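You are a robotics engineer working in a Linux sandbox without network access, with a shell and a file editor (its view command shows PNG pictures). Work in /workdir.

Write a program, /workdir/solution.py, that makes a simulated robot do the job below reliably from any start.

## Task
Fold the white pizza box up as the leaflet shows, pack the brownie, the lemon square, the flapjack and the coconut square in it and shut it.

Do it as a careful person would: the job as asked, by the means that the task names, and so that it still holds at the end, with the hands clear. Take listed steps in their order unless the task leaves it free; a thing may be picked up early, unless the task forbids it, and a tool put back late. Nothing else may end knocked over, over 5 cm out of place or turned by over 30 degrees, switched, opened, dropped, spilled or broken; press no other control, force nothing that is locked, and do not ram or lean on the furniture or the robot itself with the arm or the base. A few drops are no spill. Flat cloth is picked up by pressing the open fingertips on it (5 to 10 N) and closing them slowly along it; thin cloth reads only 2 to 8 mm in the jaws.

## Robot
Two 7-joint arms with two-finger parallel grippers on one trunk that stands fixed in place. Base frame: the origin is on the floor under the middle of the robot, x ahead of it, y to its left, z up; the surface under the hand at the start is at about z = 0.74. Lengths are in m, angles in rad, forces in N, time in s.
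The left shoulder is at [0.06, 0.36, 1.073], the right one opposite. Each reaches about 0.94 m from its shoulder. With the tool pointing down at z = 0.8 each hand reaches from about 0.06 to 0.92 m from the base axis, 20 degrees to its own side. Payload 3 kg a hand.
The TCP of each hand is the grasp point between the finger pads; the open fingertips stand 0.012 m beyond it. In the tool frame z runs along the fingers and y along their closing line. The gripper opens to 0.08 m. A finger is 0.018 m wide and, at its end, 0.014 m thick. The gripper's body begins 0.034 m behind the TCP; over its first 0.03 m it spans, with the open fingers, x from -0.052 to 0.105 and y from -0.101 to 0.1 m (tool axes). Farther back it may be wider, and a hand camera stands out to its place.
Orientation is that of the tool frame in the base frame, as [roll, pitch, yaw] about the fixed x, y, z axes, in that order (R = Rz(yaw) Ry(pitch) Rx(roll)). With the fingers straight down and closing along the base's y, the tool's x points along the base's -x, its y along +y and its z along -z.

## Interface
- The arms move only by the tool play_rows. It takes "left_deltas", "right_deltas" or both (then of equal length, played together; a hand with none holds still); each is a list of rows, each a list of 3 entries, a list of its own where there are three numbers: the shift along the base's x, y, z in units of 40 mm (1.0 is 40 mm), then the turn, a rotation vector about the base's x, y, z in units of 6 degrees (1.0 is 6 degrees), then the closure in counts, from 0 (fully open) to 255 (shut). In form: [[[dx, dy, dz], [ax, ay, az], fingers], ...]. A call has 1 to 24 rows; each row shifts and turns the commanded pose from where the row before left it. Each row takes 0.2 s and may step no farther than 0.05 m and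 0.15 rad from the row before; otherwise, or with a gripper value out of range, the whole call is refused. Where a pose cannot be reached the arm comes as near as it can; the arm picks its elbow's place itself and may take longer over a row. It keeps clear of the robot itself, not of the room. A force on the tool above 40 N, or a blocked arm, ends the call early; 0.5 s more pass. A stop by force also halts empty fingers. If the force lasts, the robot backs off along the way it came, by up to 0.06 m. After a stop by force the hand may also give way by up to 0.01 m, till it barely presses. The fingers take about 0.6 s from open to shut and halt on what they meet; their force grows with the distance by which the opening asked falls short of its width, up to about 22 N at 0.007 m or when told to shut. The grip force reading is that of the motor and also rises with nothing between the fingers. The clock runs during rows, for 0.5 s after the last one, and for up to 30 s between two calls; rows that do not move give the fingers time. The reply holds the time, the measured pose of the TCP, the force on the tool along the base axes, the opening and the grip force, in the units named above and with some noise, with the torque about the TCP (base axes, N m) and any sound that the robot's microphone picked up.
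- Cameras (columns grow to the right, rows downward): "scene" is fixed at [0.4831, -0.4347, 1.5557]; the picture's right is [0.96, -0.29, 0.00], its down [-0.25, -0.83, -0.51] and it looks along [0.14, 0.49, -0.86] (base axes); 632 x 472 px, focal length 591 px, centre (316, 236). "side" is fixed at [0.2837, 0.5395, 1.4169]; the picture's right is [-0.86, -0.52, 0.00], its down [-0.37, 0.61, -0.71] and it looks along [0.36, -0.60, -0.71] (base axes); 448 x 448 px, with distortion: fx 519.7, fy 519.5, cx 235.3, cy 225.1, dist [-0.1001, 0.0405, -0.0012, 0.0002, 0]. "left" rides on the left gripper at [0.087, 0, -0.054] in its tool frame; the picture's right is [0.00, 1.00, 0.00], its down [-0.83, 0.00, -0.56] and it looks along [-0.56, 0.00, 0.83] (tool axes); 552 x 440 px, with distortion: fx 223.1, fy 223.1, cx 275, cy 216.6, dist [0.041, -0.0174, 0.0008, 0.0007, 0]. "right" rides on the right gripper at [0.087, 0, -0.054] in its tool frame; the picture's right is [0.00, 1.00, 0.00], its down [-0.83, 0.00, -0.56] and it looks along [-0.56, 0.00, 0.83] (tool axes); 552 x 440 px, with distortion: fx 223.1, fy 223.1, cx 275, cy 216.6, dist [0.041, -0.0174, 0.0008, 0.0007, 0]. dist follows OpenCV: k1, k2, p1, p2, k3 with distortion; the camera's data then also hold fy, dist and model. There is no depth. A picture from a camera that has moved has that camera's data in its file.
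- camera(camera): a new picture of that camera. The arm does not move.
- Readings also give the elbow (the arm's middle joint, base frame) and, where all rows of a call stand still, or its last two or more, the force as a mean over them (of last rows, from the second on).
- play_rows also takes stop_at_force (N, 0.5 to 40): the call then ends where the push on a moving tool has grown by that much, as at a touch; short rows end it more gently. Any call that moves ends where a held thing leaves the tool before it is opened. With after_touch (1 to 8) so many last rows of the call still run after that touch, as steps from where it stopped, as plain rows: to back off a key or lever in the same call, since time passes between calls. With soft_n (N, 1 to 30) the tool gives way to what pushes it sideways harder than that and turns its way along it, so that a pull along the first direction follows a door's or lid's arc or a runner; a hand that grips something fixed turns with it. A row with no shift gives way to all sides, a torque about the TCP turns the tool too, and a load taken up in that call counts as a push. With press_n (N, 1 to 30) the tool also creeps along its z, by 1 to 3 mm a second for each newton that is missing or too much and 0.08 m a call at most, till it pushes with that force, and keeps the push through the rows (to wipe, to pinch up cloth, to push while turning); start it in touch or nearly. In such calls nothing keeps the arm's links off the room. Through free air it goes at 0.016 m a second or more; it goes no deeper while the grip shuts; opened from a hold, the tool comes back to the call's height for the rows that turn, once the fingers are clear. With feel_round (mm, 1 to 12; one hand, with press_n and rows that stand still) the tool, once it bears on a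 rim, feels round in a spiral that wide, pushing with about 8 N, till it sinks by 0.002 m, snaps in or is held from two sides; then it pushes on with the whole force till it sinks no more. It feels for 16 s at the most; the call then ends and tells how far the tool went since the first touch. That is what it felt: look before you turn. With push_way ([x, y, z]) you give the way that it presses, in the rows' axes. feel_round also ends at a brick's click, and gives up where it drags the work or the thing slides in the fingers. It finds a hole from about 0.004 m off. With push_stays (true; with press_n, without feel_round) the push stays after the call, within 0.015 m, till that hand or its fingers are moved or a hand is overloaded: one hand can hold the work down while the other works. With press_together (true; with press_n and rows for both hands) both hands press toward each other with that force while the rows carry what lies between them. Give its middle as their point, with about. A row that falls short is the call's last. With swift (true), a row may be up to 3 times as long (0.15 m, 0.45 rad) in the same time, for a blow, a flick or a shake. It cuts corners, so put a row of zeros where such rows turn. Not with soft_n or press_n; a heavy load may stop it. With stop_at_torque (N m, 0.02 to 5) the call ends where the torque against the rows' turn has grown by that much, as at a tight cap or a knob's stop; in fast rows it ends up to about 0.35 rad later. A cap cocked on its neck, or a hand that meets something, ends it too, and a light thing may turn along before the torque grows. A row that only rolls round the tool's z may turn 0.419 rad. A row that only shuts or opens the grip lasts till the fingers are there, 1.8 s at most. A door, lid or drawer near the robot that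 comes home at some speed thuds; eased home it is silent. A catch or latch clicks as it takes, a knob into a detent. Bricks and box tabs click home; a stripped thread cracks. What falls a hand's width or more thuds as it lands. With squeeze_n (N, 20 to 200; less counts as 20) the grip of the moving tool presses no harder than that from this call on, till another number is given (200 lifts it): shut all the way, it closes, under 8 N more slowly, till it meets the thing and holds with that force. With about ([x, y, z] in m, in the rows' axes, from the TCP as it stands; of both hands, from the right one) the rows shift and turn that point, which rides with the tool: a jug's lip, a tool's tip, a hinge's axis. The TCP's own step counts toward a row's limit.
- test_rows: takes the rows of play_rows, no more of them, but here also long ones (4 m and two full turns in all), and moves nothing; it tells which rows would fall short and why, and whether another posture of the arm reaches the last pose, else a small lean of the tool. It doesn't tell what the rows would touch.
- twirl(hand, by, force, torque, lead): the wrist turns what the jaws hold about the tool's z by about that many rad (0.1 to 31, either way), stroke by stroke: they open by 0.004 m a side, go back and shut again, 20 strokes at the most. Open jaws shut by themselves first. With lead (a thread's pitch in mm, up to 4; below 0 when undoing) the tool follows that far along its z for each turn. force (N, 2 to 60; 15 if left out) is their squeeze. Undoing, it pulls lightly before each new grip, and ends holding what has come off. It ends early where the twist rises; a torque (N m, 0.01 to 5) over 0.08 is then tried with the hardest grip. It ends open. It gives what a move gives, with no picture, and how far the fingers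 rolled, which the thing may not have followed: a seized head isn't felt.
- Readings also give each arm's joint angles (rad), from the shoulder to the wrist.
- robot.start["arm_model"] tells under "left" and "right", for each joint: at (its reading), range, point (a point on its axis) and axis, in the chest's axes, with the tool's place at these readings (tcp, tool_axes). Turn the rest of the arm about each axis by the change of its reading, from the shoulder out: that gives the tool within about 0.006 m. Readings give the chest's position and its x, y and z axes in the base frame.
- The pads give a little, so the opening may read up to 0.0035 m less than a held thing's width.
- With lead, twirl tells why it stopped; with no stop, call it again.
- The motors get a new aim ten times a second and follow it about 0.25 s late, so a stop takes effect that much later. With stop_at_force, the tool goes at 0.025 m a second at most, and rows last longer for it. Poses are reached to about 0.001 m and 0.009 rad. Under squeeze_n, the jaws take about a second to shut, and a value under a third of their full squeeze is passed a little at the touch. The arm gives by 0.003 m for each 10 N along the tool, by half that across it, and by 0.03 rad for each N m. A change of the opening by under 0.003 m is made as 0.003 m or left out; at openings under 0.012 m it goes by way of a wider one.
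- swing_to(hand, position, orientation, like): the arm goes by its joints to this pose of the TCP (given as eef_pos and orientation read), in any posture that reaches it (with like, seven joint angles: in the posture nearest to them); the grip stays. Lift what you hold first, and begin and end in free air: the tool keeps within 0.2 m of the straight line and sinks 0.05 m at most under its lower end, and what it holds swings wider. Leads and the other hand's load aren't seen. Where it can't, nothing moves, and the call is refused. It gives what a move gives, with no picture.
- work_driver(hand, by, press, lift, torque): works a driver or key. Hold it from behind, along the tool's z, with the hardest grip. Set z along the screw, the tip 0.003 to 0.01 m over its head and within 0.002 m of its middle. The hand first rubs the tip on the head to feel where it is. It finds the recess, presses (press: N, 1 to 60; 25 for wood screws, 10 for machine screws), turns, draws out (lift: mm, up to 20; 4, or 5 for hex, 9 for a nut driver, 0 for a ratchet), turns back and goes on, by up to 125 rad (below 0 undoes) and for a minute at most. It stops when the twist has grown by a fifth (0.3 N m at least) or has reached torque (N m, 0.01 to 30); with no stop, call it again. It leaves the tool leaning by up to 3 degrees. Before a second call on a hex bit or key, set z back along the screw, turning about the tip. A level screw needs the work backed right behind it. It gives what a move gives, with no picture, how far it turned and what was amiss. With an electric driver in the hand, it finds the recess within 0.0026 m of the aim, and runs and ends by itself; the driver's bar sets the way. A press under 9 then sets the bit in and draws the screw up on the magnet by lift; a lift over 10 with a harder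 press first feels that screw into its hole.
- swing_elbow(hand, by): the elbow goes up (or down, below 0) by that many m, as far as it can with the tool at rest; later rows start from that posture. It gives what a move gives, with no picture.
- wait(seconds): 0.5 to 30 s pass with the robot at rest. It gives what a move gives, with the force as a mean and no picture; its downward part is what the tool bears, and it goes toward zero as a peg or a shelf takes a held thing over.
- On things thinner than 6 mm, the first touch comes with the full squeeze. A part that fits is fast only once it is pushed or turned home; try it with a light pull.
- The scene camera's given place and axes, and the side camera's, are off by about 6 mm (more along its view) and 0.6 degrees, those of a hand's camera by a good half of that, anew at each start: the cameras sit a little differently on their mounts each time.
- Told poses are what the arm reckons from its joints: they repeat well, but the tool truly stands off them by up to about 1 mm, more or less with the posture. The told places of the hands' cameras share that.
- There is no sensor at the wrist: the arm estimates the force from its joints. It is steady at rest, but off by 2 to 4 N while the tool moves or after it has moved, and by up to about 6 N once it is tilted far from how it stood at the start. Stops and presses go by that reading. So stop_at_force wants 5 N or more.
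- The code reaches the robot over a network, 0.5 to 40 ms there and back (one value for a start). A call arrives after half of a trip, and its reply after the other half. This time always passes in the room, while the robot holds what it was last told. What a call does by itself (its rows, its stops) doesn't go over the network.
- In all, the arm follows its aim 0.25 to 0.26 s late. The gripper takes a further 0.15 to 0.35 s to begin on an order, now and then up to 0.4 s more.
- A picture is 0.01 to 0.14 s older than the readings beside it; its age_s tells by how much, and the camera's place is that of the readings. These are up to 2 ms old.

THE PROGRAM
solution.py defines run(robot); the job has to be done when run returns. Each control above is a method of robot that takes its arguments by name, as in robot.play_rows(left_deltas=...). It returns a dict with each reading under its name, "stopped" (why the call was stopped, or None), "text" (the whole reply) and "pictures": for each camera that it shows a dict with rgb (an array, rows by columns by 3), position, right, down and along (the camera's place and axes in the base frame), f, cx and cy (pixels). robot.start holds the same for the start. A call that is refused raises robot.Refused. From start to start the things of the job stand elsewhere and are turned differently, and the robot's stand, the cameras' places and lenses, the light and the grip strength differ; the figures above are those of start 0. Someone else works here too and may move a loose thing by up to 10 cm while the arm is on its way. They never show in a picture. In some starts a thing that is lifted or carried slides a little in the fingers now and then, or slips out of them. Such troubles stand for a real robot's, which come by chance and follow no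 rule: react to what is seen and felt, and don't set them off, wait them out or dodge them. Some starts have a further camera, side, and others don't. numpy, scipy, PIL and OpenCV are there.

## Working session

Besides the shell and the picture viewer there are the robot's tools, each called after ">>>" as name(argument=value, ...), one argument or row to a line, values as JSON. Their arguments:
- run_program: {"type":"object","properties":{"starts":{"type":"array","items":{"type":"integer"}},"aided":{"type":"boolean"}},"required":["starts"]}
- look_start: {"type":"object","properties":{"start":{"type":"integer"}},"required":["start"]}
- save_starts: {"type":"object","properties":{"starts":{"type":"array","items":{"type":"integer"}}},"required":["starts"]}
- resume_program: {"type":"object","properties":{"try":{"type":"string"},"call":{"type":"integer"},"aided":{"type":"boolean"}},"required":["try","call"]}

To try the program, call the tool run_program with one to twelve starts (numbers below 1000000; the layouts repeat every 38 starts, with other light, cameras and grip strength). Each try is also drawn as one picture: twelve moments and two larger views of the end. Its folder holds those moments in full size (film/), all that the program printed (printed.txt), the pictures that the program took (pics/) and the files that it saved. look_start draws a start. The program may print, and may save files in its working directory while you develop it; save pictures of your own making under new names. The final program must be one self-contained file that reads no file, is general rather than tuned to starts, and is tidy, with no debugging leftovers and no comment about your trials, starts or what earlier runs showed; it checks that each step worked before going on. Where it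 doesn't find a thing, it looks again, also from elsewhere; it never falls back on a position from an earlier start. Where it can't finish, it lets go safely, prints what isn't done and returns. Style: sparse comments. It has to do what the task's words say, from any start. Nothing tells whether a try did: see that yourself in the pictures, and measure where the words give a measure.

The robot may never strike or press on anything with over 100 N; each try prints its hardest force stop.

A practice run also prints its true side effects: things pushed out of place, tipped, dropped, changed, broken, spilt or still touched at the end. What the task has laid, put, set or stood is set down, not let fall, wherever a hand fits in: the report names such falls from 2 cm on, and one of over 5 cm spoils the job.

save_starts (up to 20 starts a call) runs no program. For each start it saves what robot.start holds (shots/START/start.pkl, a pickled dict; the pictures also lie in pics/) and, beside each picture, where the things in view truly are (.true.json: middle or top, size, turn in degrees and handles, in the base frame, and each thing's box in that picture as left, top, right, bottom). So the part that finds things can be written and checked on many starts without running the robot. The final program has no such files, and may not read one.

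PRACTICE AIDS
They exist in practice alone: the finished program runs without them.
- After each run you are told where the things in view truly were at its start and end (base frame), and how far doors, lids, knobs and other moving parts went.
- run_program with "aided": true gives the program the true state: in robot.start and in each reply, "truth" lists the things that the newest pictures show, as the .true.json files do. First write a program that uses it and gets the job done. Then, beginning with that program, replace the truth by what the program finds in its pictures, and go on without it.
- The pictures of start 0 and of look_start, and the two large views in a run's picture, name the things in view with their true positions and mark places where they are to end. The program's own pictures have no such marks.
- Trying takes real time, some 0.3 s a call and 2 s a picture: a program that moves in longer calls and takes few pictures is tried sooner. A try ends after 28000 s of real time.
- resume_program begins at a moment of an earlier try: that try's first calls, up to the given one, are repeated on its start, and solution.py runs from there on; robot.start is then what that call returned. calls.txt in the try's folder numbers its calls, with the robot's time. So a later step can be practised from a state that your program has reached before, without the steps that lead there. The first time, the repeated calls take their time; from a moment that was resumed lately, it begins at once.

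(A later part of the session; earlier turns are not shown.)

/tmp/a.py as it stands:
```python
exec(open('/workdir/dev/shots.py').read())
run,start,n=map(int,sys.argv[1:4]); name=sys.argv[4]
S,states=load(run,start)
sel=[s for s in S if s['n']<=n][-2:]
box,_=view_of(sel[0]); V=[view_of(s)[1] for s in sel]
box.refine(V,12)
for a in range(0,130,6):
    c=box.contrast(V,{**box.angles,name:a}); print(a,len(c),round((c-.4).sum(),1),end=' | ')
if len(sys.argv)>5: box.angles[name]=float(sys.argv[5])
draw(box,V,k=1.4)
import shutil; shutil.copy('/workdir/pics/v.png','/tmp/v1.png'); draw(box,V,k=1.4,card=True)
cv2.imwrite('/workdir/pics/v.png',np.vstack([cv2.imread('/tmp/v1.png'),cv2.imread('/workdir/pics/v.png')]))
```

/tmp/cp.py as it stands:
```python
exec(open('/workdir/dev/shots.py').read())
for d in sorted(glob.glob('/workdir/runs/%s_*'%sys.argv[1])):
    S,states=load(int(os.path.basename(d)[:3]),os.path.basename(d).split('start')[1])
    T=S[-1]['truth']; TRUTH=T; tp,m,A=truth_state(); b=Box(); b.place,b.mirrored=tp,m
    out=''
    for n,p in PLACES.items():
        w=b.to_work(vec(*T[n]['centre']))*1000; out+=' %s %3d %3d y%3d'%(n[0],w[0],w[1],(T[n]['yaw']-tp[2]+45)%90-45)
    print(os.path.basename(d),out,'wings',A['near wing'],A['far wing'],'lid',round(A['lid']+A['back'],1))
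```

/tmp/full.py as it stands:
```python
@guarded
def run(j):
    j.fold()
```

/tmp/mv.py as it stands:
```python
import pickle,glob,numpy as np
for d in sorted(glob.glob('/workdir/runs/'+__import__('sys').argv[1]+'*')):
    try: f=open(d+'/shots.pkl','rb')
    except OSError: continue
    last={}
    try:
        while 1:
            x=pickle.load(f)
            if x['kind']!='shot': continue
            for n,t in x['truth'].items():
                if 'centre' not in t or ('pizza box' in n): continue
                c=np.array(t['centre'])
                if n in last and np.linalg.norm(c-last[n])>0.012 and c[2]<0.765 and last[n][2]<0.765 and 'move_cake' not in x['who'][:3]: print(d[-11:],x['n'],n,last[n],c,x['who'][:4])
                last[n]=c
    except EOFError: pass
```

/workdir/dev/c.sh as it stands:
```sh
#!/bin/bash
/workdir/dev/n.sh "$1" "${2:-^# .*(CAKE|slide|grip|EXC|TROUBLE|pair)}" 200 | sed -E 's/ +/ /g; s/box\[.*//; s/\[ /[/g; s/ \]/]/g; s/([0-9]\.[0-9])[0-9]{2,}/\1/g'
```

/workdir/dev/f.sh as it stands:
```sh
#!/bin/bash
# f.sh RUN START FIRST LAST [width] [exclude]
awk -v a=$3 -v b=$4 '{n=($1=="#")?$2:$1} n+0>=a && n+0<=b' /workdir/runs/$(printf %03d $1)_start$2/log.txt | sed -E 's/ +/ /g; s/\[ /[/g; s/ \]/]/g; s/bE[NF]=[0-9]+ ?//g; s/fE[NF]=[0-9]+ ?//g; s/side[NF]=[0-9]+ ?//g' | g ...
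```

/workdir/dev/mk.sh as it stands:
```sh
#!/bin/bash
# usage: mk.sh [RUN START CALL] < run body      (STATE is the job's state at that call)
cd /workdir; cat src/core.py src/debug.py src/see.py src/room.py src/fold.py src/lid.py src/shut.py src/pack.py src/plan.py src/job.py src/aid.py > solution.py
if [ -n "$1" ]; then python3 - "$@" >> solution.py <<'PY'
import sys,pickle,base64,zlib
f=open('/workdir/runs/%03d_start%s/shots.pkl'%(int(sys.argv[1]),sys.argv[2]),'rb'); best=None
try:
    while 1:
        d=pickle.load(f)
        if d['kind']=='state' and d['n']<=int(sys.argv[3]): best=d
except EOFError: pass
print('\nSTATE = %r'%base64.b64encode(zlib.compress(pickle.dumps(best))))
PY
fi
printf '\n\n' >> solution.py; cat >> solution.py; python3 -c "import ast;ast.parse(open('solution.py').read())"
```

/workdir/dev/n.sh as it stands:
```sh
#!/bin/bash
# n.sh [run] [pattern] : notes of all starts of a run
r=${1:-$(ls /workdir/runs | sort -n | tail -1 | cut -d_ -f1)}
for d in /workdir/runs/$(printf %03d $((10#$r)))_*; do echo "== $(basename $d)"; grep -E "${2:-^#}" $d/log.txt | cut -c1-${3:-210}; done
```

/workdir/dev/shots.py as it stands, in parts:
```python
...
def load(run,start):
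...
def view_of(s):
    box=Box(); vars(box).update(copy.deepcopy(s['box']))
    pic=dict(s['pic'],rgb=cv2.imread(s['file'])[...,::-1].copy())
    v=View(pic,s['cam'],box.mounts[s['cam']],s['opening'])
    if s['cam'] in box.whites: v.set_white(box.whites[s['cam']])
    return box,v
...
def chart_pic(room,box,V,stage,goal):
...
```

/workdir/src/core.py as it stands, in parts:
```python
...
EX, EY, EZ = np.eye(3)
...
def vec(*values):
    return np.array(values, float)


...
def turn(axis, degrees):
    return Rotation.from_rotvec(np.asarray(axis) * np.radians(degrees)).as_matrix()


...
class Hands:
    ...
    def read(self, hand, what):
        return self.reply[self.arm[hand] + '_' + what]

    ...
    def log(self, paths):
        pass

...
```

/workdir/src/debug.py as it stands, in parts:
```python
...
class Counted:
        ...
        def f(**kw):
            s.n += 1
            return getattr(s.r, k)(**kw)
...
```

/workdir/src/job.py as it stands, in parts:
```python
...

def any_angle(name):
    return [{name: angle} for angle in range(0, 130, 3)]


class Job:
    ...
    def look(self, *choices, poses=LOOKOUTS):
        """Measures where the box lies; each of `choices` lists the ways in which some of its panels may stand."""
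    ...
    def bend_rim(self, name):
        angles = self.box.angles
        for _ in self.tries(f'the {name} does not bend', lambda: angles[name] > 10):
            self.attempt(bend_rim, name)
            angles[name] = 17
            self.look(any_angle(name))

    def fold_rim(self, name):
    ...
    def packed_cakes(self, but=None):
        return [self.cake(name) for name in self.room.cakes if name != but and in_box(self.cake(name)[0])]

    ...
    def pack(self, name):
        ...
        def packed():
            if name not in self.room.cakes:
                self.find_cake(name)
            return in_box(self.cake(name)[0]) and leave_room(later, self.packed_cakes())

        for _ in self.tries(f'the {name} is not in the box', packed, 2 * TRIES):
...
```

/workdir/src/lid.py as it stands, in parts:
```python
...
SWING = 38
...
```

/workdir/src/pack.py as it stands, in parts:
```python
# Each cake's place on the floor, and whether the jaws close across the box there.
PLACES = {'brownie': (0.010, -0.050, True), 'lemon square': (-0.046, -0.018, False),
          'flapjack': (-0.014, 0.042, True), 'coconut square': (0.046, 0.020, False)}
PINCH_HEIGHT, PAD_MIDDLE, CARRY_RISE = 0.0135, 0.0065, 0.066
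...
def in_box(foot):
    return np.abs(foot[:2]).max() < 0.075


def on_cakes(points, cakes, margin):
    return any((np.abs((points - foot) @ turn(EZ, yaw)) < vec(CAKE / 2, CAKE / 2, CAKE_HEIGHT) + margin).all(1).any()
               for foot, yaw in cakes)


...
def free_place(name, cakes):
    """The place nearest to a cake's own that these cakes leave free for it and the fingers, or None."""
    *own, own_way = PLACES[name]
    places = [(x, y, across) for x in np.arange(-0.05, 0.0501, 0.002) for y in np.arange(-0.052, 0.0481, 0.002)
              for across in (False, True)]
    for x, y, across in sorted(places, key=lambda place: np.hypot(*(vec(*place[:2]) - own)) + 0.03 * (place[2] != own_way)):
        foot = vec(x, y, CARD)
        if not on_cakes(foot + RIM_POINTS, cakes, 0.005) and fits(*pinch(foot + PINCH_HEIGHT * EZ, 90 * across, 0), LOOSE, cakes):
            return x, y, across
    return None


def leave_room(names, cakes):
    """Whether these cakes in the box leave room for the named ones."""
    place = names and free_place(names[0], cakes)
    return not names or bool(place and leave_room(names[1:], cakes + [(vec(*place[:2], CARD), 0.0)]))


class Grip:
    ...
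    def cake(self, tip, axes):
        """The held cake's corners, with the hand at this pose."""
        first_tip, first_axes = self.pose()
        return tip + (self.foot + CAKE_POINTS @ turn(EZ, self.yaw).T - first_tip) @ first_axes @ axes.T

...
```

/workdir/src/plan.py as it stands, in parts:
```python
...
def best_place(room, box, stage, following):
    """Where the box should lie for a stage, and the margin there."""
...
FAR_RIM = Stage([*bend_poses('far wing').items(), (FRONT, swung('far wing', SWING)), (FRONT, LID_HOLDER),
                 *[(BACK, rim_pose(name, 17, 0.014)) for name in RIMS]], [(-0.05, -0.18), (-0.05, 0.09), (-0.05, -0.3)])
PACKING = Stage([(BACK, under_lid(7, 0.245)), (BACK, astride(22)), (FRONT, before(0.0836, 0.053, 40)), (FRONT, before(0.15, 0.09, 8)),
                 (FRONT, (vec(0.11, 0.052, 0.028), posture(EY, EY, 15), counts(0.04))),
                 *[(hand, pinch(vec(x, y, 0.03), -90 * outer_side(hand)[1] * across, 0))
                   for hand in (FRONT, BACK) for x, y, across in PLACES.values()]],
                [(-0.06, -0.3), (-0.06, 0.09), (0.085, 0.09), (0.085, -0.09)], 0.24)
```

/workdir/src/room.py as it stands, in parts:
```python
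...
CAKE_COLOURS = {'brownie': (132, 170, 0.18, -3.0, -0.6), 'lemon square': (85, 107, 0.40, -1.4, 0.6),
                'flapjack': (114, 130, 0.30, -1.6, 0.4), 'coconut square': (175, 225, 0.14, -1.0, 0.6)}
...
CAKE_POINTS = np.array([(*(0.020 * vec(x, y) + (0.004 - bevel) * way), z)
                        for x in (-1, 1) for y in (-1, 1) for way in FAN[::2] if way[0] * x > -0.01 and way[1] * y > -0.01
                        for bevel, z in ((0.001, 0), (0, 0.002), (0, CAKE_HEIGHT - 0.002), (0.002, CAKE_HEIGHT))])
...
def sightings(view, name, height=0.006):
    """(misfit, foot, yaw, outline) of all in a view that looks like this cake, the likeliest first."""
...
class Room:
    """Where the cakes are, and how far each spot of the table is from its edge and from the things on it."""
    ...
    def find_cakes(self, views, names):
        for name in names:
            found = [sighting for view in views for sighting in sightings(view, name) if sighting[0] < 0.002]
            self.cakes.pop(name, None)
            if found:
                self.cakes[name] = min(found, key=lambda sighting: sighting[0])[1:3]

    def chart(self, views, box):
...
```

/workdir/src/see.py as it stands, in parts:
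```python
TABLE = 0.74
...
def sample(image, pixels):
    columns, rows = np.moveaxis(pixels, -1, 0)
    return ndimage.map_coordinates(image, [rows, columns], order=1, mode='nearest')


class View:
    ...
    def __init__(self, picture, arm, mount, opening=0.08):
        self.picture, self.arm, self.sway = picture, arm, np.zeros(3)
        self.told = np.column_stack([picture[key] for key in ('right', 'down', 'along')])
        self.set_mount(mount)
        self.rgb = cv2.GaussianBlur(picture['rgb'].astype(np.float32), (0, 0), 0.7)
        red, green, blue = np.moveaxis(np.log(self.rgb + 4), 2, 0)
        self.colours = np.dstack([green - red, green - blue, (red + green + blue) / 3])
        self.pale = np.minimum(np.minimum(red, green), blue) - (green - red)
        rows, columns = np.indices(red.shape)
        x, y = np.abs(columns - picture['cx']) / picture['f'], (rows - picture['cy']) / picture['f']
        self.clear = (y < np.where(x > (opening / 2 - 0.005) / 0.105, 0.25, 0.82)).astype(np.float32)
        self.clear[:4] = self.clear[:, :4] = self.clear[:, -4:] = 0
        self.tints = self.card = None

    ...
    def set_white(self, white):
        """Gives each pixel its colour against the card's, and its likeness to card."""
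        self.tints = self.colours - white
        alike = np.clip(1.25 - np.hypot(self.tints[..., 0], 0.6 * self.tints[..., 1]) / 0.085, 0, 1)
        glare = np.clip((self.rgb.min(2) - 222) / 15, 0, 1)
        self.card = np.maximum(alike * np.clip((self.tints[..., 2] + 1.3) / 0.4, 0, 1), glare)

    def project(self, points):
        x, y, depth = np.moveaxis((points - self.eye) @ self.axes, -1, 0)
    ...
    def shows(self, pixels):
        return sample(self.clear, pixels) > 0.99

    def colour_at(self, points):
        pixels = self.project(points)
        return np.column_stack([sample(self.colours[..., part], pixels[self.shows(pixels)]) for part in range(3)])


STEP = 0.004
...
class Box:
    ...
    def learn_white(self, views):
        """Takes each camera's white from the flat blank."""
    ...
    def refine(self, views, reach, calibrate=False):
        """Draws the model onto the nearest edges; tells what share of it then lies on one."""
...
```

```bash
cd /workdir; python3 /tmp/cp.py 079; python3 /tmp/cp.py 082; dev/f.sh 82 46 366 400 170
```

```text
079_start39  b   9 -50 y -1 l -43 -16 y -1 f -11  40 y -1 c  46  19 y -1 wings 89.1 94.1 lid 179.0
079_start40  b   8 -47 y  0 l -44 -18 y  0 f -13  41 y  0 c  47  19 y  0 wings 89.3 94.9 lid 179.1
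079_start41  b   8 -51 y  0 l -47 -19 y  0 f -13  39 y -1 c  45  18 y  0 wings 89.2 95.2 lid 179.7
079_start42  b   9 -47 y -1 l -45 -18 y  0 f -12  44 y  0 c  46  20 y  0 wings 89.5 93.5 lid 178.5
079_start47  b  12 -52 y  0 l -45 -17 y  0 f -12  41 y  0 c  44  19 y  0 wings 89.5 94.0 lid 178.8
079_start48  b   9 -49 y -1 l -44 -16 y  0 f -13  44 y -1 c  48  19 y -1 wings 90.1 93.3 lid 179.7
079_start49  b   8 -50 y  0 l -44 -17 y -1 f -15  46 y  0 c  42  21 y  0 wings 89.4 92.5 lid 179.6
079_start50  b   9 -48 y  0 l -45 -17 y  0 f -13  42 y  0 c  45  19 y -1 wings 89.5 94.9 lid 179.5
079_start52  b  11 -42 y  0 l -48 -17 y -1 f -12  49 y  0 c  40  21 y  0 wings 89.0 91.6 lid 64.0
079_start55  b  10 -51 y -1 l -44 -16 y -1 f -12  41 y -1 c  46  20 y  0 wings 89.3 94.0 lid 179.0
079_start63  b 254 238 y -4 l 253 159 y  3 f 254  77 y -3 c 255  -4 y  1 wings 94.5 95.0 lid -0.2
079_start66  b  11 -52 y  0 l -44 -20 y  0 f -12  45 y -1 c  43  19 y  0 wings 89.9 91.3 lid 177.9
082_start101  b  11 -50 y  1 l -45 -16 y  1 f -15  42 y  1 c  44  22 y  1 wings 89.6 93.4 lid 179.1
082_start43  b  10 -49 y  0 l -47 -18 y  0 f -13  44 y  0 c  46  22 y -1 wings 89.4 94.9 lid 179.3
082_start44  b  10 -52 y -1 l -42 -20 y -1 f -12  40 y  0 c  49  20 y -1 wings 89.5 95.1 lid 170.8
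082_start46  b   8 -50 y  0 l -45 -17 y -1 f -12  40 y -1 c  47  21 y -1 wings 89.7 93.2 lid 41.7
082_start51  b  10 -50 y  0 l -48 -18 y  0 f -13  38 y  0 c  46  18 y  0 wings 89.8 94.6 lid 179.0
082_start53  b  10 -48 y  0 l -50 -17 y -1 f -14  43 y  0 c  45  18 y  0 wings 89.7 94.2 lid 179.8
082_start54  b   9 -49 y -1 l -47 -18 y  0 f -11  40 y  1 c  46  18 y -1 wings 88.8 94.3 lid 179.7
082_start56  b  10 -48 y -2 l -48 -18 y -1 f -12  39 y -1 c  47  18 y -1 wings 89.7 94.3 lid 179.2
082_start57  b  10 -48 y  0 l -45 -18 y  0 f -13  39 y  0 c  46  19 y  0 wings 89.3 94.5 lid 179.7
082_start58  b  10 -51 y  0 l -43 -15 y  0 f -12  40 y  0 c  45  20 y  0 wings 89.1 93.4 lid 179.9
082_start76  b  10 -49 y  0 l -44 -18 y -1 f -13  40 y  0 c  46  19 y  0 wings 89.2 94.4 lid 179.4
082_start83  b  10 -49 y -1 l -45 -16 y -1 f -14  41 y -1 c  45  19 y  0 wings 89.8 94.8 lid 180.2
369 596s hover/move_cake B[286.8 -105. 45.5] e[-0.1 -0.4 -0.4] F[-0.1 -1. -0.7] o63.2 (f z287.6 F[0 0 0]) box[-2 -2 1] -180 t0 wingF=94 back=2 lid=-2 
# 369 grip lemon square back hand 1 22 [-46. -18. 0.] box[-2 -2 1] -180 t0 wingF=94 back=2 lid=-2 
370 597s take_cake/move_cake B[287.4 -104. 16.6] e[0.2 0.1 0.2] F[0.4 0.6 3.4] o63.2 (f z287.6 F[0 1 0]) box[-2 -2 1] -180 t0 wingF=94 back=2 lid=-2 inner=100 
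371 598s take_cake/move_cake B[287.3 -103.9 16.4] e[0.3 0.3 0.1] F[0.3 0.8 3.9] o46.4 (f z287.6 F[0 0 0]) box[-2 -2 1] -180 t0 wingF=94 back=2 lid=-2 inner=100 
374 601s take_cake/move_cake B[286.7 -105.3 28.] e[-0.3 -1.1 -0.3] F[-0.4 -0.3 -1.6] o46.0 (f z287.6 F[0 0 0]) box[-2 -2 1] -180 t0 wingF=94 back=2 lid=-2 
# 376 slide [0. -1.] box[-2 -2 1] -180 t0 inner=100 top=80 flap=21 lid=-2 front=90 wingF=94 wingN=95 back=2 
# 376 CAKE lemon at [288.4 -104.7 30.] tilt 1 hand [286.3 -104.9 27.7]
377 603s carry_cake/move_cake B[286.3 -104.1 46.9] e[0. 0. 0.] F[-0.7 -0.2 -0.2] o46.0 (f z287.6 F[0 0 -1]) stopped in row 1 (right hand): the held thing left the tool; t
378 604s let_cake_go/move_cake B[286.4 -104.2 47.4] e[0.1 -0.1 0.5] F[-0.4 -0.2 0.1] o55.4 (f z287.6 F[0 0 -1]) box[-2 -2 1] -180 t0 wingF=94 back=2 lid=-2 
379 605s let_cake_go/move_cake B[285.8 -104.3 75.3] e[-0.2 -0.1 0.1] F[0.5 0.6 -0.2] o55.4 (f z287.6 F[0 -1 -1]) box[-2 -2 1] -180 t0 wingF=94 back=2 lid=-2 
# 379 TROUBLE stopped in row 1 (right hand): the held thing left the tool; the commanded pose is now the measured one box[-2 -2 1] -180 t0 wingF=94 back=2 lid=-2 
380 606s withdraw/pack B[286.8 -104.4 99.7] e[0.5 -0.1 -0.2] F[1.5 0.8 -0.1] o55.4 (f z287.6 F[0 -1 -1]) box[-2 -2 1] -180 t0 wingF=94 back=2 lid=-2 
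# 383 LOOK [] 609s share 0.87 err [1.5 1.5 -0.4] {'flap': '120/21'} [14, 25]
396 619s hover/move_cake B[188.2 -107.4 124.1] e[0.1 -0.1 0.3] F[1.2 1.6 0.5] o63.2 (f z288.3 F[0 0 -1]) box[-2 -2 1] -180 t0 wingF=94 back=2 lid=-2 top=80 
# 397 CAKE lemon at [288.3 -105.4 19.] tilt 0 err [7.5 0.7 -2.] 0 misfit 0.6
```

```bash
cd /workdir; python3 /tmp/mv.py 082 | cut -c1-200; dev/c.sh 082 '^# .*(room)' | cut -c1-100 | tr '\n' ';' | sed 's/== /\n/g; s/ room//g; s/# //g' | sed -E 's/\.[0-9]?//g'
```

```text
082_start53 328 coconut square [ 0.794 -0.125  0.759] [ 0.794 -0.081  0.759] ['view', 'sight', 'hover', 'move_cake']

082_start101;30 [616 -65 12] [608 -126 8] [-8 12] 4 ;40 [608 -125 8] [608 -126 8] [12 12] 4 ;118 [607 -122 8] [608 -22 0] [-22 20] 4 ;129 [608 -21 -0] [608 -22 0] [20 20] 4 ;163 [609 -22 0] [552 -70 0] [4 20] 4 ;174 [551 -69 0] [552 -78 0] [16 20] 4 ;233 [550 -64 0] [556 -86 0] [-8 7] 4 ;245 [556 -85 0] [556 -86 0] [8 8] 4 ;
082_start43;28 [640 -56 2] [600 -38 0] [0 20] 4 ;39 [599 -38 -0] [604 -38 0] [20 20] 4 ;120 [600 -37 0] [608 42 0] [4 20] 4 ;132 [608 41 -0] [608 42 0] [16 20] 4 ;166 [607 41 -0] [560 10 0] [8 20] 4 ;178 [559 10 0] [552 58 0] [-12 20] 4 ;191 [551 57 -0] [560 10 0] [16 20] 4 ;249 [548 60 -0] [560 10 0] [-4 16] 4 ;263 [559 10 0] [560 10 0] [16 16] 4 ;
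082_start44;29 [641 -21 11] [600 -38 0] [4 20] 4 ;39 [600 -39 -0] [608 -38 0] [16 20] 4 ;115 [600 -38 -0] [608 -6 0] [8 20] 4 ;126 [607 -6 -0] [608 42 0] [8 20] 4 ;161 [607 -7 -0] [560 66 4] [4 20] 4 ;173 [559 64 3] [560 10 0] [20 20] 4 ;230 [556 69 2] [572 -62 4] [4 20] 4 ;242 [571 -64 3] [572 -62 4] [20 20] 4 ;
082_start46;56 [665 32 -10] [624 -30 0] [-44 20] 4 ;66 [624 -30 -0] [624 -30 0] [19 20] 4 ;153 [626 -27 0] [608 -14 0] [17 20] 4 ;187 [627 -26 -0] [552 58 0] [-12 20] 4 ;199 [553 57 -0] [572 146 -4] [-16 0] 4 ;209 [573 145 -4] [600 130 0] [-8 8] 4 ;220 [600 129 -0] [564 10 0] [12 18] 4 ;265 [601 131 -1] [568 10 0] [-56 20] 4 ;278 [569 10 -0] [552 106 0] [-96 0] 4 ;289 [552 104 -0] [572 2 4] [-16 11] 4 ;301 [573 0 3] [552 106 0] [-104 0] 4 ;
082_start51;26 [614 85 -3] [600 -30 0] [-59 20] 4 ;39 [600 -30 -0] [600 -30 0] [20 20] 4 ;185 [600 -31 0] [604 -14 0] [21 20] 4 ;220 [600 -30 -0] [548 -30 0] [8 20] 4 ;233 [548 -29 -0] [548 -30 0] [52 20] 4 ;302 [545 -23 -0] [540 -22 4] [10 20] 4 ;314 [540 -21 3] [540 -22 4] [20 20] 4 ;
082_start53;30 [569 32 -26] [596 -30 0] [-48 20] 4 ;43 [596 -28 -0] [596 -30 0] [16 20] 4 ;136 [595 -29 0] [592 -30 0] [41 20] 4 ;171 [596 -27 0] [596 -14 0] [13 20] 4 ;230 [594 -24 0] [536 -30 4] [-1 20] 4 ;242 [537 -29 4] [536 -30 0] [19 20] 4 ;
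082_start54;28 [614 62 -13] [596 18 0] [-24 20] 4 ;38 [596 17 -0] [596 18 0] [19 20] 4 ;184 [598 16 -0] [600 18 0] [46 20] 4 ;218 [599 17 -0] [532 18 0] [33 20] 4 ;275 [597 21 -1] [528 18 0] [-4 20] 4 ;289 [529 18 -0] [528 18 0] [20 20] 4 ;
082_start56;30 [549 34 3] [556 -30 0] [-24 20] 4 ;42 [555 -29 -0] [556 -30 0] [20 20] 4 ;134 [554 -30 -0] [560 -30 0] [12 20] 4 ;145 [560 -30 -0] [560 -30 0] [16 20] 4 ;180 [562 -27 -1] [564 -30 0] [40 20] 4 ;235 [561 -23 -2] [516 -22 0] [18 18] 4 ;
082_start57;27 [628 -67 -23] [584 -70 0] [-47 7] 4 ;42 [583 -70 0] [608 -86 4] [-4 20] 4 ;54 [608 -86 3] [608 -86 4] [19 20] 4 ;136 [611 -86 3] [608 -6 0] [-2 20] 4 ;147 [608 -5 -0] [608 2 0] [16 20] 4 ;184 [610 -3 -0] [560 18 4] [12 20] 4 ;195 [562 17 4] [560 18 4] [20 20] 4 ;253 [560 20 2] [564 -46 0] [0 20] 4 ;266 [564 -45 0] [576 -46 4] [4 20] 4 ;277 [577 -46 3] [576 -46 4] [20 20] 4 ;
082_start58;29 [645 -40 -16] [624 -30 0] [-38 20] 4 ;40 [623 -29 0] [624 -30 0] [21 20] 4 ;123 [624 -27 0] [624 26 4] [8 20] 4 ;134 [625 25 3] [624 26 4] [19 20] 4 ;169 [627 26 3] [592 26 0] [16 20] 4 ;228 [626 29 3] [584 26 0] [-19 20] 4 ;239 [585 26 -0] [584 26 0] [20 20] 4 ;
082_start76;27 [601 76 -11] [600 -30 0] [-60 20] 4 ;38 [599 -30 0] [600 -30 0] [20 20] 4 ;121 [599 -29 0] [604 -14 0] [19 20] 4 ;155 [598 -29 0] [596 -14 0] [11 20] 4 ;168 [596 -14 -0] [596 -14 0] [20 20] 4 ;227 [595 -11 -0] [540 -14 4] [-5 20] 4 ;239 [540 -13 3] [540 -14 4] [20 20] 4 ;
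082_start83;29 [576 56 4] [576 -30 0] [-48 20] 4 ;40 [575 -28 0] [588 -38 0] [20 20] 4 ;125 [572 -28 0] [572 -30 0] [36 20] 4 ;159 [573 -26 0] [532 -30 0] [33 20] 4 ;219 [573 -22 -0] [528 -22 0] [1 20] 4 ;233 [528 -23 -0] [528 -22 0] [22 20] 4 ;
```

```bash
cd /workdir; cp -r src /tmp/src_082; python3 - <<'EOF'
s=open('src/see.py').read()
s=s.replace("""        self.tints = self.colours - white
        alike = np.clip(1.25 - np.hypot(self.tints[..., 0], 0.6 * self.tints[..., 1]) / 0.085, 0, 1)
        glare = np.clip((self.rgb.min(2) - 222) / 15, 0, 1)
        self.card = np.maximum(alike * np.clip((self.tints[..., 2] + 1.3) / 0.4, 0, 1), glare)
""","""        self.tints = self.colours - white
        # A channel that is at its limit may truly be brighter.
        self.tints[..., :2] *= 1 - np.where(self.tints[..., :2] > 0, self.glare[..., ::2], self.glare[..., 1:2])
        alike = np.clip(1.25 - np.hypot(self.tints[..., 0], 0.6 * self.tints[..., 1]) / 0.085, 0, 1)
        self.card = alike * np.clip((self.tints[..., 2] + 1.3) / 0.4, 0, 1)
""")
s=s.replace("""        red, green, blue = np.moveaxis(np.log(self.rgb + 4), 2, 0)
""","""        self.glare = np.clip((self.rgb - 242) / 8, 0, 1)
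        red, green, blue = np.moveaxis(np.log(self.rgb + 4), 2, 0)
""")
s=s.replace("""        pixels = self.project(points)
        return np.column_stack([sample(self.colours[..., part], pixels[self.shows(pixels)]) for part in range(3)])
""","""        pixels = self.project(points)
        pixels = pixels[self.shows(pixels) & (sample(self.glare.max(2), pixels) < 0.9)]
        return np.column_stack([sample(self.colours[..., part], pixels) for part in range(3)])
""")
open('src/see.py','w').write(s)
s=open('src/job.py').read()
s=s.replace("""def any_angle(name):
    return [{name: angle} for angle in range(0, 130, 3)]
""","""def any_angle(name, top=130):
    return [{name: angle} for angle in range(0, top, 3)]
""")
s=s.replace("""            angles[name] = 17
            self.look(any_angle(name))
""","""            angles[name] = 17
            self.look(any_angle(name, SWING))
""")
s=s.replace("""            return in_box(self.cake(name)[0]) and leave_room(later, self.packed_cakes())
""","""            return stowed(*self.cake(name)) and leave_room(later, self.packed_cakes())
""")
open('src/job.py','w').write(s)
s=open('src/pack.py').read()
s=s.replace("""PLACES = {'brownie': (0.010, -0.050, True), 'lemon square': (-0.046, -0.018, False),
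          'flapjack': (-0.014, 0.042, True), 'coconut square': (0.046, 0.020, False)}""",
"""PLACES = {'brownie': (0.014, -0.050, True), 'lemon square': (-0.042, -0.018, False),
          'flapjack': (-0.018, 0.042, True), 'coconut square': (0.042, 0.020, False)}""")
s=s.replace("for x in np.arange(-0.05, 0.0501, 0.002) for y in np.arange(-0.052, 0.0481, 0.002)","for x in np.arange(-0.046, 0.0441, 0.002) for y in np.arange(-0.052, 0.0461, 0.002)")
s=s.replace('''def on_cakes(''','''def stowed(foot, yaw):
    """Whether a cake lies on the floor and out of the way of the lid's wings and flap."""
    x, y, _ = (foot + CAKE_POINTS @ turn(EZ, yaw).T).T
    return -0.075 < x.min() and x.max() < 0.0715 and -0.084 < y.min() and y.max() < 0.074


def on_cakes(''')
open('src/pack.py','w').write(s)
EOF
cat > /tmp/sh.py <<'EOF'
exec(open('/workdir/dev/shots.py').read())
import multiprocessing as mp
def one(rs):
    run,start=rs
    S,states=load(run,start)
    first=[s for s in S if 'find_blank' in s['who']][:6]
    b0,_=view_of([s for s in S if 'fold_ear' in s['who']][0]); old=dict(b0.whites)
    V=[view_of(s)[1] for s in first]; b0.angles=dict.fromkeys(b0.angles,0.); b0.learn_white(V)
    out=[]
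    L=[i for i,s in enumerate(S[:-1]) if 'look' in s['who'][:4] and S[i+1]['n']==s['n']+1 and ('bend_rim' in s['who'] or 'fold_rim' in s['who'] or 'fold_ear' in s['who'])]
    for i in L:
        V=[]
        for s in S[i:i+2]:
            s['box']['whites']=b0.whites; box,v=view_of(s); V.append(v)
        if start==46 and box.angles['flap']>100: box.angles['flap']=21
        box.refine(V,12); out.append(round(100*[box.refine(V,r) for r in (6,3)][-1]))
    return start,out,[np.round((b0.whites[a]-old[a])*100) for a in old]
for r in mp.Pool(6).map(one,[(82,46),(82,83),(79,39),(79,49),(82,58),(82,57)]): print(*r)
EOF
python3 /tmp/sh.py; for r in 082_start46 082_start83 079_start39 079_start49 082_start58 082_start57; do grep -E "LOOK \['(near|far|flap)" runs/$r/log.txt | sed -E 's/.*share 0\.([0-9]+).*/\1/' | tr '\n' ' '; echo; done; python3 /tmp/a.py 82 46 182 flap 21
```

```text
46 [96, 95, 93, 91, 91, 92, 91, 87, 86] [array([-0., -0., -1.], dtype=float32), array([ -1.,   1., -16.], dtype=float32)]
83 [94, 95, 91, 92, 93, 93, 92, 94, 91, 87] [array([-0., -0.,  0.], dtype=float32), array([-0.,  0., -5.], dtype=float32)]
39 [95, 96, 91, 90, 90, 89, 91, 92, 90, 91] [array([ -0.,   1., -12.], dtype=float32), array([-0.,  0., -4.], dtype=float32)]
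49 [92, 91, 90, 89, 87, 86, 88, 85, 86, 85] [array([ 0., -0., -0.], dtype=float32), array([ 0., -0.,  0.], dtype=float32)]
58 [81, 94, 90, 91, 89, 90, 88, 91, 89, 88] [array([-0.,  0., -1.], dtype=float32), array([-0.,  0., -4.], dtype=float32)]
57 [85, 94, 94, 94, 92, 89, 90, 89, 89, 88] [array([ 0.,  0., -0.], dtype=float32), array([-0., -0.,  0.], dtype=float32)]
67 73 67 69 77 75 81 82 79 
94 95 91 92 93 93 92 93 90 88 
94 95 91 90 87 86 88 88 86 87 
92 91 90 90 81 82 83 82 82 79 
81 94 90 90 89 88 88 90 87 88 
86 94 94 93 92 90 90 89 89 88 
0 257 75.3 | 6 257 85.2 | 12 257 93.0 | 18 257 93.4 | 24 257 93.3 | 30 257 91.8 | 36 257 90.2 | 42 257 88.3 | 48 257 86.9 | 54 257 79.7 | 60 257 70.5 | 66 256 68.4 | 72 256 67.8 | 78 256 67.1 | 84 256 66.5 | 90 256 66.8 | 96 256 66.9 | 102 249 70.3 | 108 230 77.9 | 114 230 77.9 | 120 227 76.3 | 126 243 70.8 | 
```

View /workdir/pics/v.png

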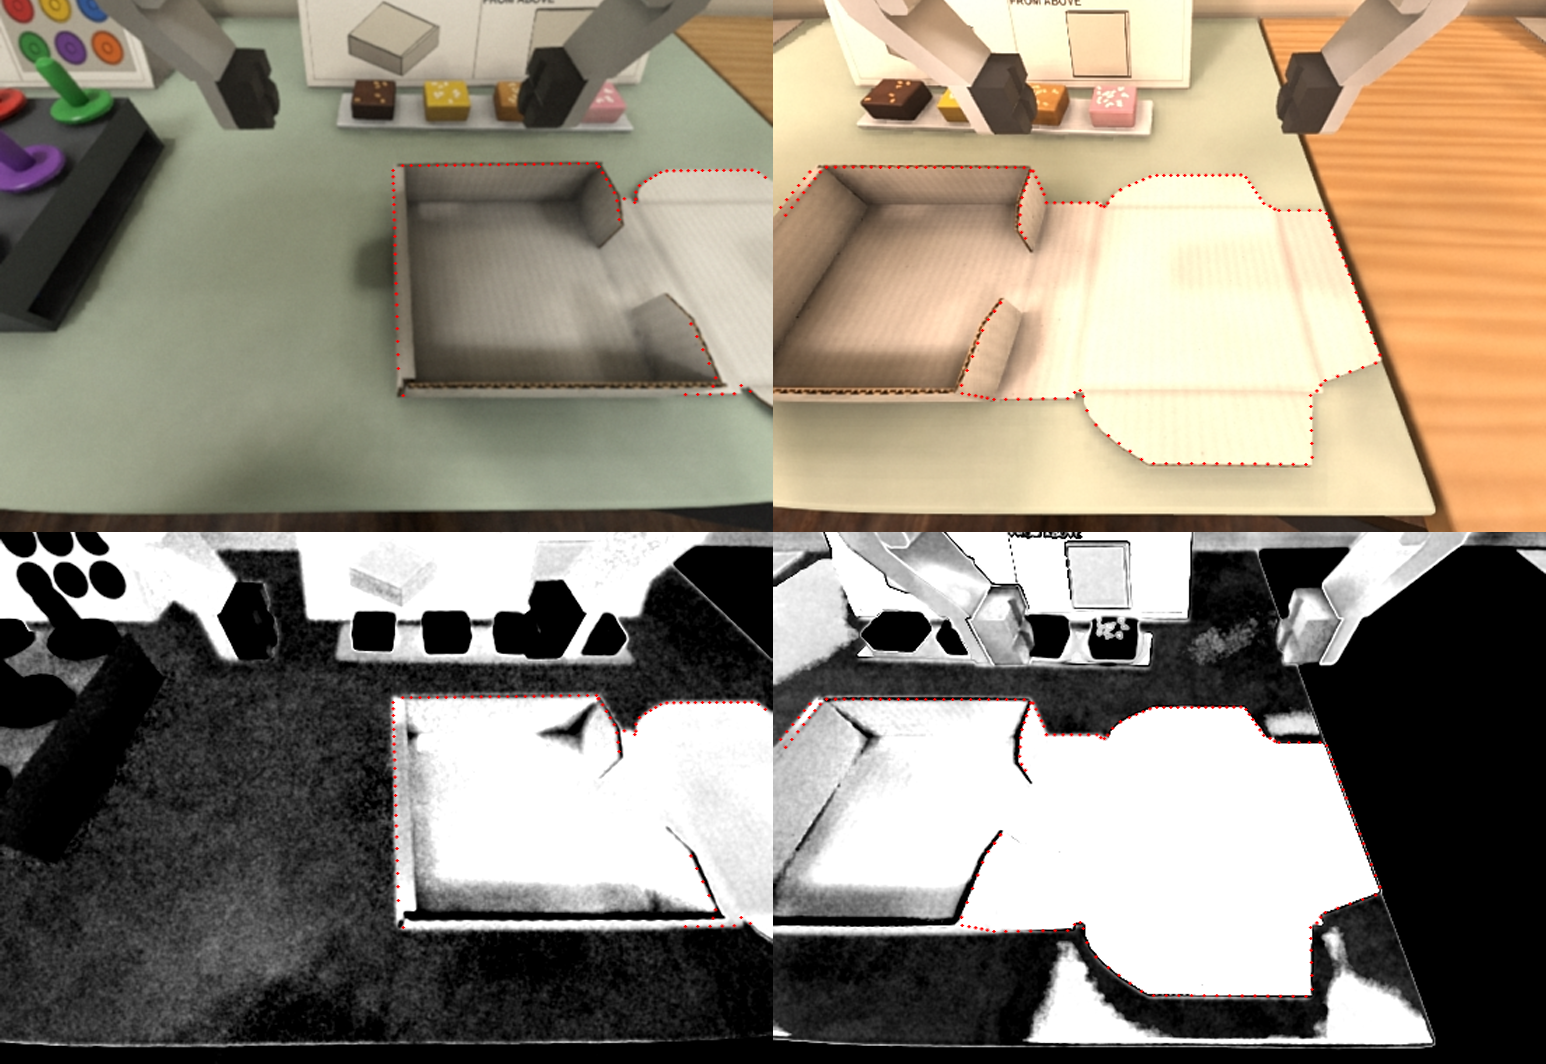

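```bash
cd /workdir; cat > /tmp/h.py <<'EOF'
exec(open('/workdir/dev/shots.py').read())
S,_=load(82,46); s=[s for s in S if s['n']<=182][-1]; box,v=view_of(s)
im=cv2.rotate(v.rgb,cv2.ROTATE_180)[60:]
for name,(x,y) in dict(lid=(1200,330),wing=(1230,430),flap=(1330,300),tab1=(1070,480),tab2=(1380,490),tab3=(1290,190),tab4=(800,120)).items():
    x=int((x-773)/1.4); y=int(y/1.4); p=im[y-6:y+6,x-6:x+6].reshape(-1,3); print(name,np.percentile(p,[5,50,95],axis=0).T.round(1).tolist())
print(box.whites)
for run,st in ((82,83),(79,39),(79,49)):
    S,_=load(run,st); 
    for s in [s for s in S if 'bend_rim' in s['who']][:2]:
        box,v=view_of(s); print(st,[np.bincount(np.round(v.rgb[...,c]).astype(int).ravel(),minlength=256)[246:].tolist() for c in (0,1)])
EOF
python3 /tmp/h.py
```

```text
lid [[254.1, 254.8, 255.0], [254.1, 254.7, 255.0], [224.4, 226.1, 228.7]]
wing [[253.9, 254.8, 255.0], [252.3, 254.3, 254.9], [215.9, 219.0, 222.0]]
flap [[253.2, 254.6, 255.0], [242.9, 254.3, 255.0], [207.4, 220.6, 226.5]]
tab1 [[253.9, 254.7, 255.0], [235.1, 238.8, 240.5], [191.0, 194.5, 195.7]]
tab2 [[252.5, 254.2, 254.9], [232.7, 234.9, 237.4], [188.9, 190.7, 193.6]]
tab3 [[244.7, 249.3, 250.5], [226.7, 231.1, 232.4], [180.1, 184.2, 186.0]]
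tab4 [[253.5, 254.7, 255.0], [233.6, 238.2, 243.1], [184.8, 189.7, 193.8]]
{'left': array([-0.1,  0.1,  5.1], dtype=float32), 'right': array([-0.2,  0.2,  5.3], dtype=float32)}
83 [[0, 0, 0, 0, 0, 0, 0, 0, 0, 0], [0, 0, 0, 0, 0, 0, 0, 0, 0, 0]]
83 [[1063, 1080, 1165, 1358, 1568, 1797, 2355, 4079, 10300, 10705], [1517, 1494, 1276, 1203, 1198, 1423, 1779, 3437, 10670, 14378]]
39 [[841, 863, 957, 1030, 1170, 1326, 2006, 3552, 7334, 7113], [968, 1298, 1487, 1502, 1554, 1770, 2068, 2456, 2941, 1515]]
39 [[2257, 1704, 1182, 756, 378, 200, 93, 42, 19, 1], [1877, 1369, 958, 640, 431, 266, 157, 75, 42, 8]]
49 [[0, 0, 0, 0, 0, 0, 0, 0, 0, 0], [0, 0, 0, 0, 0, 0, 0, 0, 0, 0]]
49 [[0, 0, 0, 0, 0, 0, 0, 0, 0, 0], [0, 0, 0, 0, 0, 0, 0, 0, 0, 0]]
```

```bash
cd /workdir; python3 - <<'EOF'
s=open('src/see.py').read()
s=s.replace("""        # A channel that is at its limit may truly be brighter.
        self.tints[..., :2] *= 1 - np.where(self.tints[..., :2] > 0, self.glare[..., ::2], self.glare[..., 1:2])
        alike = np.clip(1.25 - np.hypot(self.tints[..., 0], 0.6 * self.tints[..., 1]) / 0.085, 0, 1)
        self.card = alike * np.clip((self.tints[..., 2] + 1.3) / 0.4, 0, 1)
""","""        (across, along, brightness), (red, green, blue) = (np.moveaxis(image, 2, 0) for image in (self.tints, self.glare))
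        # A channel at its limit may truly be brighter; without red, the other two tell card from table.
        along *= 1 - np.where(along > 0, blue, green)
        across -= np.where(across > 0, red * np.maximum(across - 1.8 * np.maximum(along, 0), 0), green * across)
        self.card = np.clip(1.25 - np.hypot(across, 0.6 * along) / 0.085, 0, 1) * np.clip((brightness + 1.3) / 0.4, 0, 1)
""")
s=s.replace("np.clip((self.rgb - 242) / 8, 0, 1)","np.clip((self.rgb - 246) / 6, 0, 1)")
open('src/see.py','w').write(s)
EOF
python3 /tmp/sh.py; cat > /tmp/b.py <<'EOF'
exec(open('/workdir/dev/shots.py').read())
ims=[]
for run,start,n in ((82,46,182),(82,46,187),(79,39,0),(82,83,0)):
    S,states=load(run,start)
    b0,_=view_of([s for s in S if 'fold_ear' in s['who']][0]); V=[view_of(s)[1] for s in S[:6]]; b0.angles=dict.fromkeys(b0.angles,0.); b0.learn_white(V)
    sel=[s for s in S if s['n']<=n][-2:] if n else [s for s in S if 'bend_rim' in s['who']][:2]
    s=max(sel,key=lambda s:view_of(s)[1].rgb.mean()); s['box']['whites']=b0.whites; box,v=view_of(s)
    ims.append(np.vstack([cv2.rotate(x,cv2.ROTATE_180)[80:] for x in (v.picture['rgb'][...,::-1],np.dstack([v.card*255]*3).astype(np.uint8))]))
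    if n==187:
        for q in sel: q['box']['whites']=b0.whites
        V=[view_of(q)[1] for q in sel]; box.angles['flap']=21; room=Room(); room.find_cakes(V,list(CAKE_COLOURS)); room.chart(V,box); g,m=best_place(room,box,FAR_RIM,PACKING); print(g,m,len(room.cakes))
        cv2.imwrite('/workdir/pics/v2.png',chart_pic(room,box,V,FAR_RIM,g))
cv2.imwrite('/workdir/pics/v.png',cv2.resize(np.hstack(ims),None,fx=.7,fy=.7,interpolation=cv2.INTER_AREA))
EOF
python3 /tmp/b.py
```

```text
46 [96, 95, 93, 91, 91, 92, 91, 87, 86] [array([-0., -0., -0.], dtype=float32), array([ -1.,   1., -16.], dtype=float32)]
83 [94, 95, 91, 92, 93, 91, 92, 94, 91, 86] [array([-0., -0.,  0.], dtype=float32), array([-0.,  0., -4.], dtype=float32)]
39 [95, 96, 91, 90, 90, 89, 91, 92, 90, 90] [array([ -0.,   1., -11.], dtype=float32), array([-0.,  0., -3.], dtype=float32)]
49 [92, 91, 90, 89, 87, 86, 88, 85, 86, 85] [array([ 0., -0., -0.], dtype=float32), array([ 0., -0.,  0.], dtype=float32)]
58 [81, 93, 90, 91, 90, 90, 88, 90, 88, 88] [array([-0., -0., -0.], dtype=float32), array([-0.,  0., -4.], dtype=float32)]
57 [85, 94, 94, 94, 92, 89, 90, 89, 89, 88] [array([ 0.,  0., -0.], dtype=float32), array([-0., -0.,  0.], dtype=float32)]
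[0.6 0.1 0. ] 0.02 4
```

View /workdir/pics/v.png

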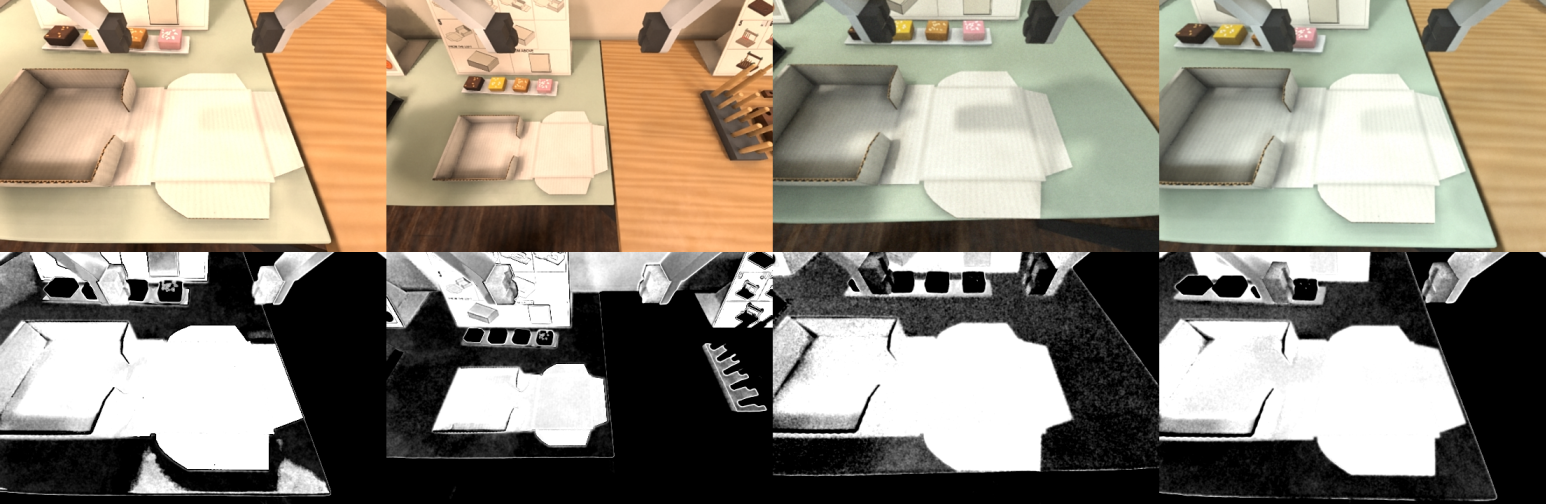

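View /workdir/pics/v2.png

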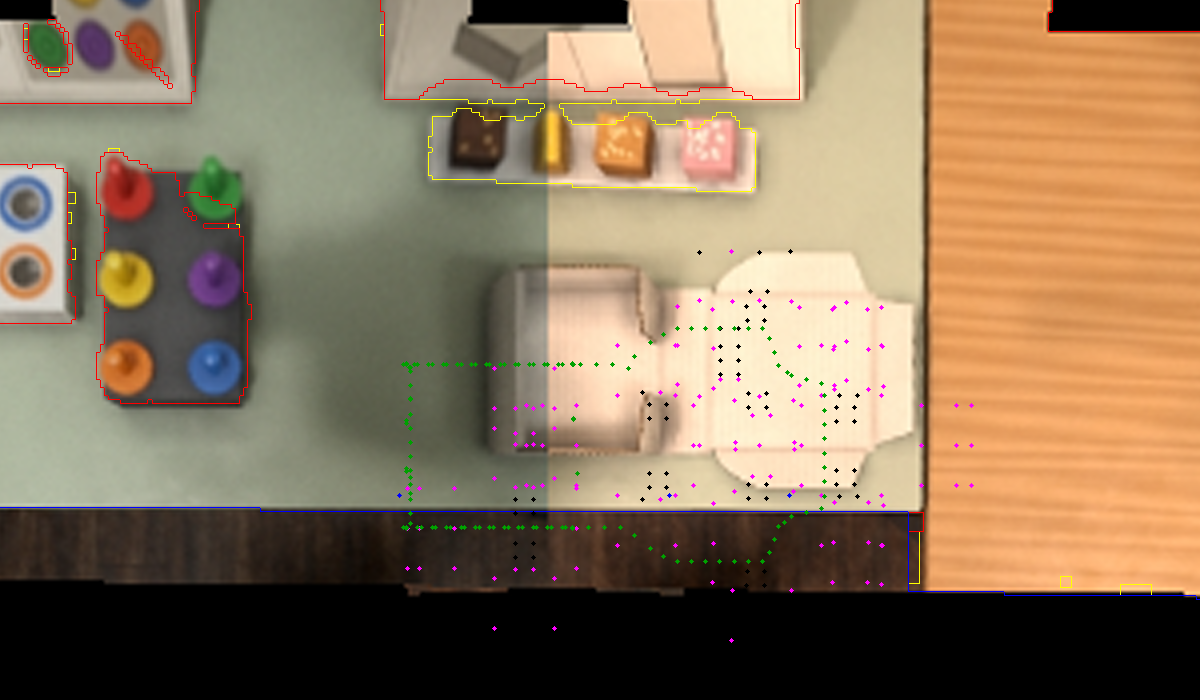

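```bash
cd /workdir; cat > /tmp/cs.py <<'EOF'
exec(open('/workdir/dev/shots.py').read())
import multiprocessing as mp
def one(rs):
    S,states=load(*rs)
    b0,_=view_of([s for s in S if 'fold_ear' in s['who']][0]); V=[view_of(s)[1] for s in S[:6]]; b0.angles=dict.fromkeys(b0.angles,0.); b0.learn_white(V)
    out=[]
    for s in S:
        if s['who'][1]!='sight': continue
        s['box']['whites']=b0.whites; box,v=view_of(s); tcp=s['tool'][s['cam']][0]
        name=min(CAKE_COLOURS,key=lambda n:np.linalg.norm((vec(*s['truth'][n]['centre'])-tcp)[1]) if 'hover' in s['who'] else np.linalg.norm((vec(*s['truth'][n]['centre'])-tcp)[:2]))
        c=vec(*s['truth'][name]['centre']); f=sightings(v,name,c[2]-.011-TABLE)
        out.append('%s%.0f/%.1f'%(name[0],np.linalg.norm((f[0][1]-c)[:2])*1000,f[0][0]*1000) if f else name[0]+'NONE')
    return rs[1],' '.join(out)
for r in mp.Pool(6).map(one,[(82,46),(82,83),(79,39),(79,49),(82,58),(82,57)]): print(*r)
EOF
python3 /tmp/cs.py; dev/mk.sh < /tmp/full.py
```

```text
46 b3/0.3 b2/0.6 b2/0.5 l3/0.3 l3/0.8 l4/0.4 l4/0.9 b2/0.7 f3/0.4 f4/0.4 f2/0.8 c3/2.2 c3/0.6 c2/0.9
83 b1/0.7 b2/1.4 b2/0.5 l3/0.3 l1/0.5 b3/0.6 f2/0.5 f1/0.5 f0/0.5 c2/0.2 c1/0.3 c1/0.5
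39 b3/0.3 b1/0.5 b1/0.5 l3/0.4 l1/0.4 b2/0.9 f2/0.3 f2/0.5 f2/0.6 c1/0.3 c1/0.4 c2/0.3 c1/0.5 c1/0.5 c1/0.5 c1/0.6
49 b2/0.4 b3/0.3 b4/0.7 l0/0.4 l3/0.4 b1/1.2 f3/0.3 f5/0.6 l6/1.1 c4/0.2 c5/0.8 c3/0.2 c5/0.8 c4/0.9
58 b1/0.7 b1/0.8 b1/0.5 l3/0.3 l1/0.7 b2/0.7 f3/0.4 f2/0.5 l4/0.8 c5/0.4 c4/0.4 c2/0.4
57 b4/0.5 b3/0.7 b2/0.7 l2/0.3 l1/0.3 b2/0.9 bNONE f2/0.2 f1/0.5 c1/0.4 c0/0.1 c1/0.5
```

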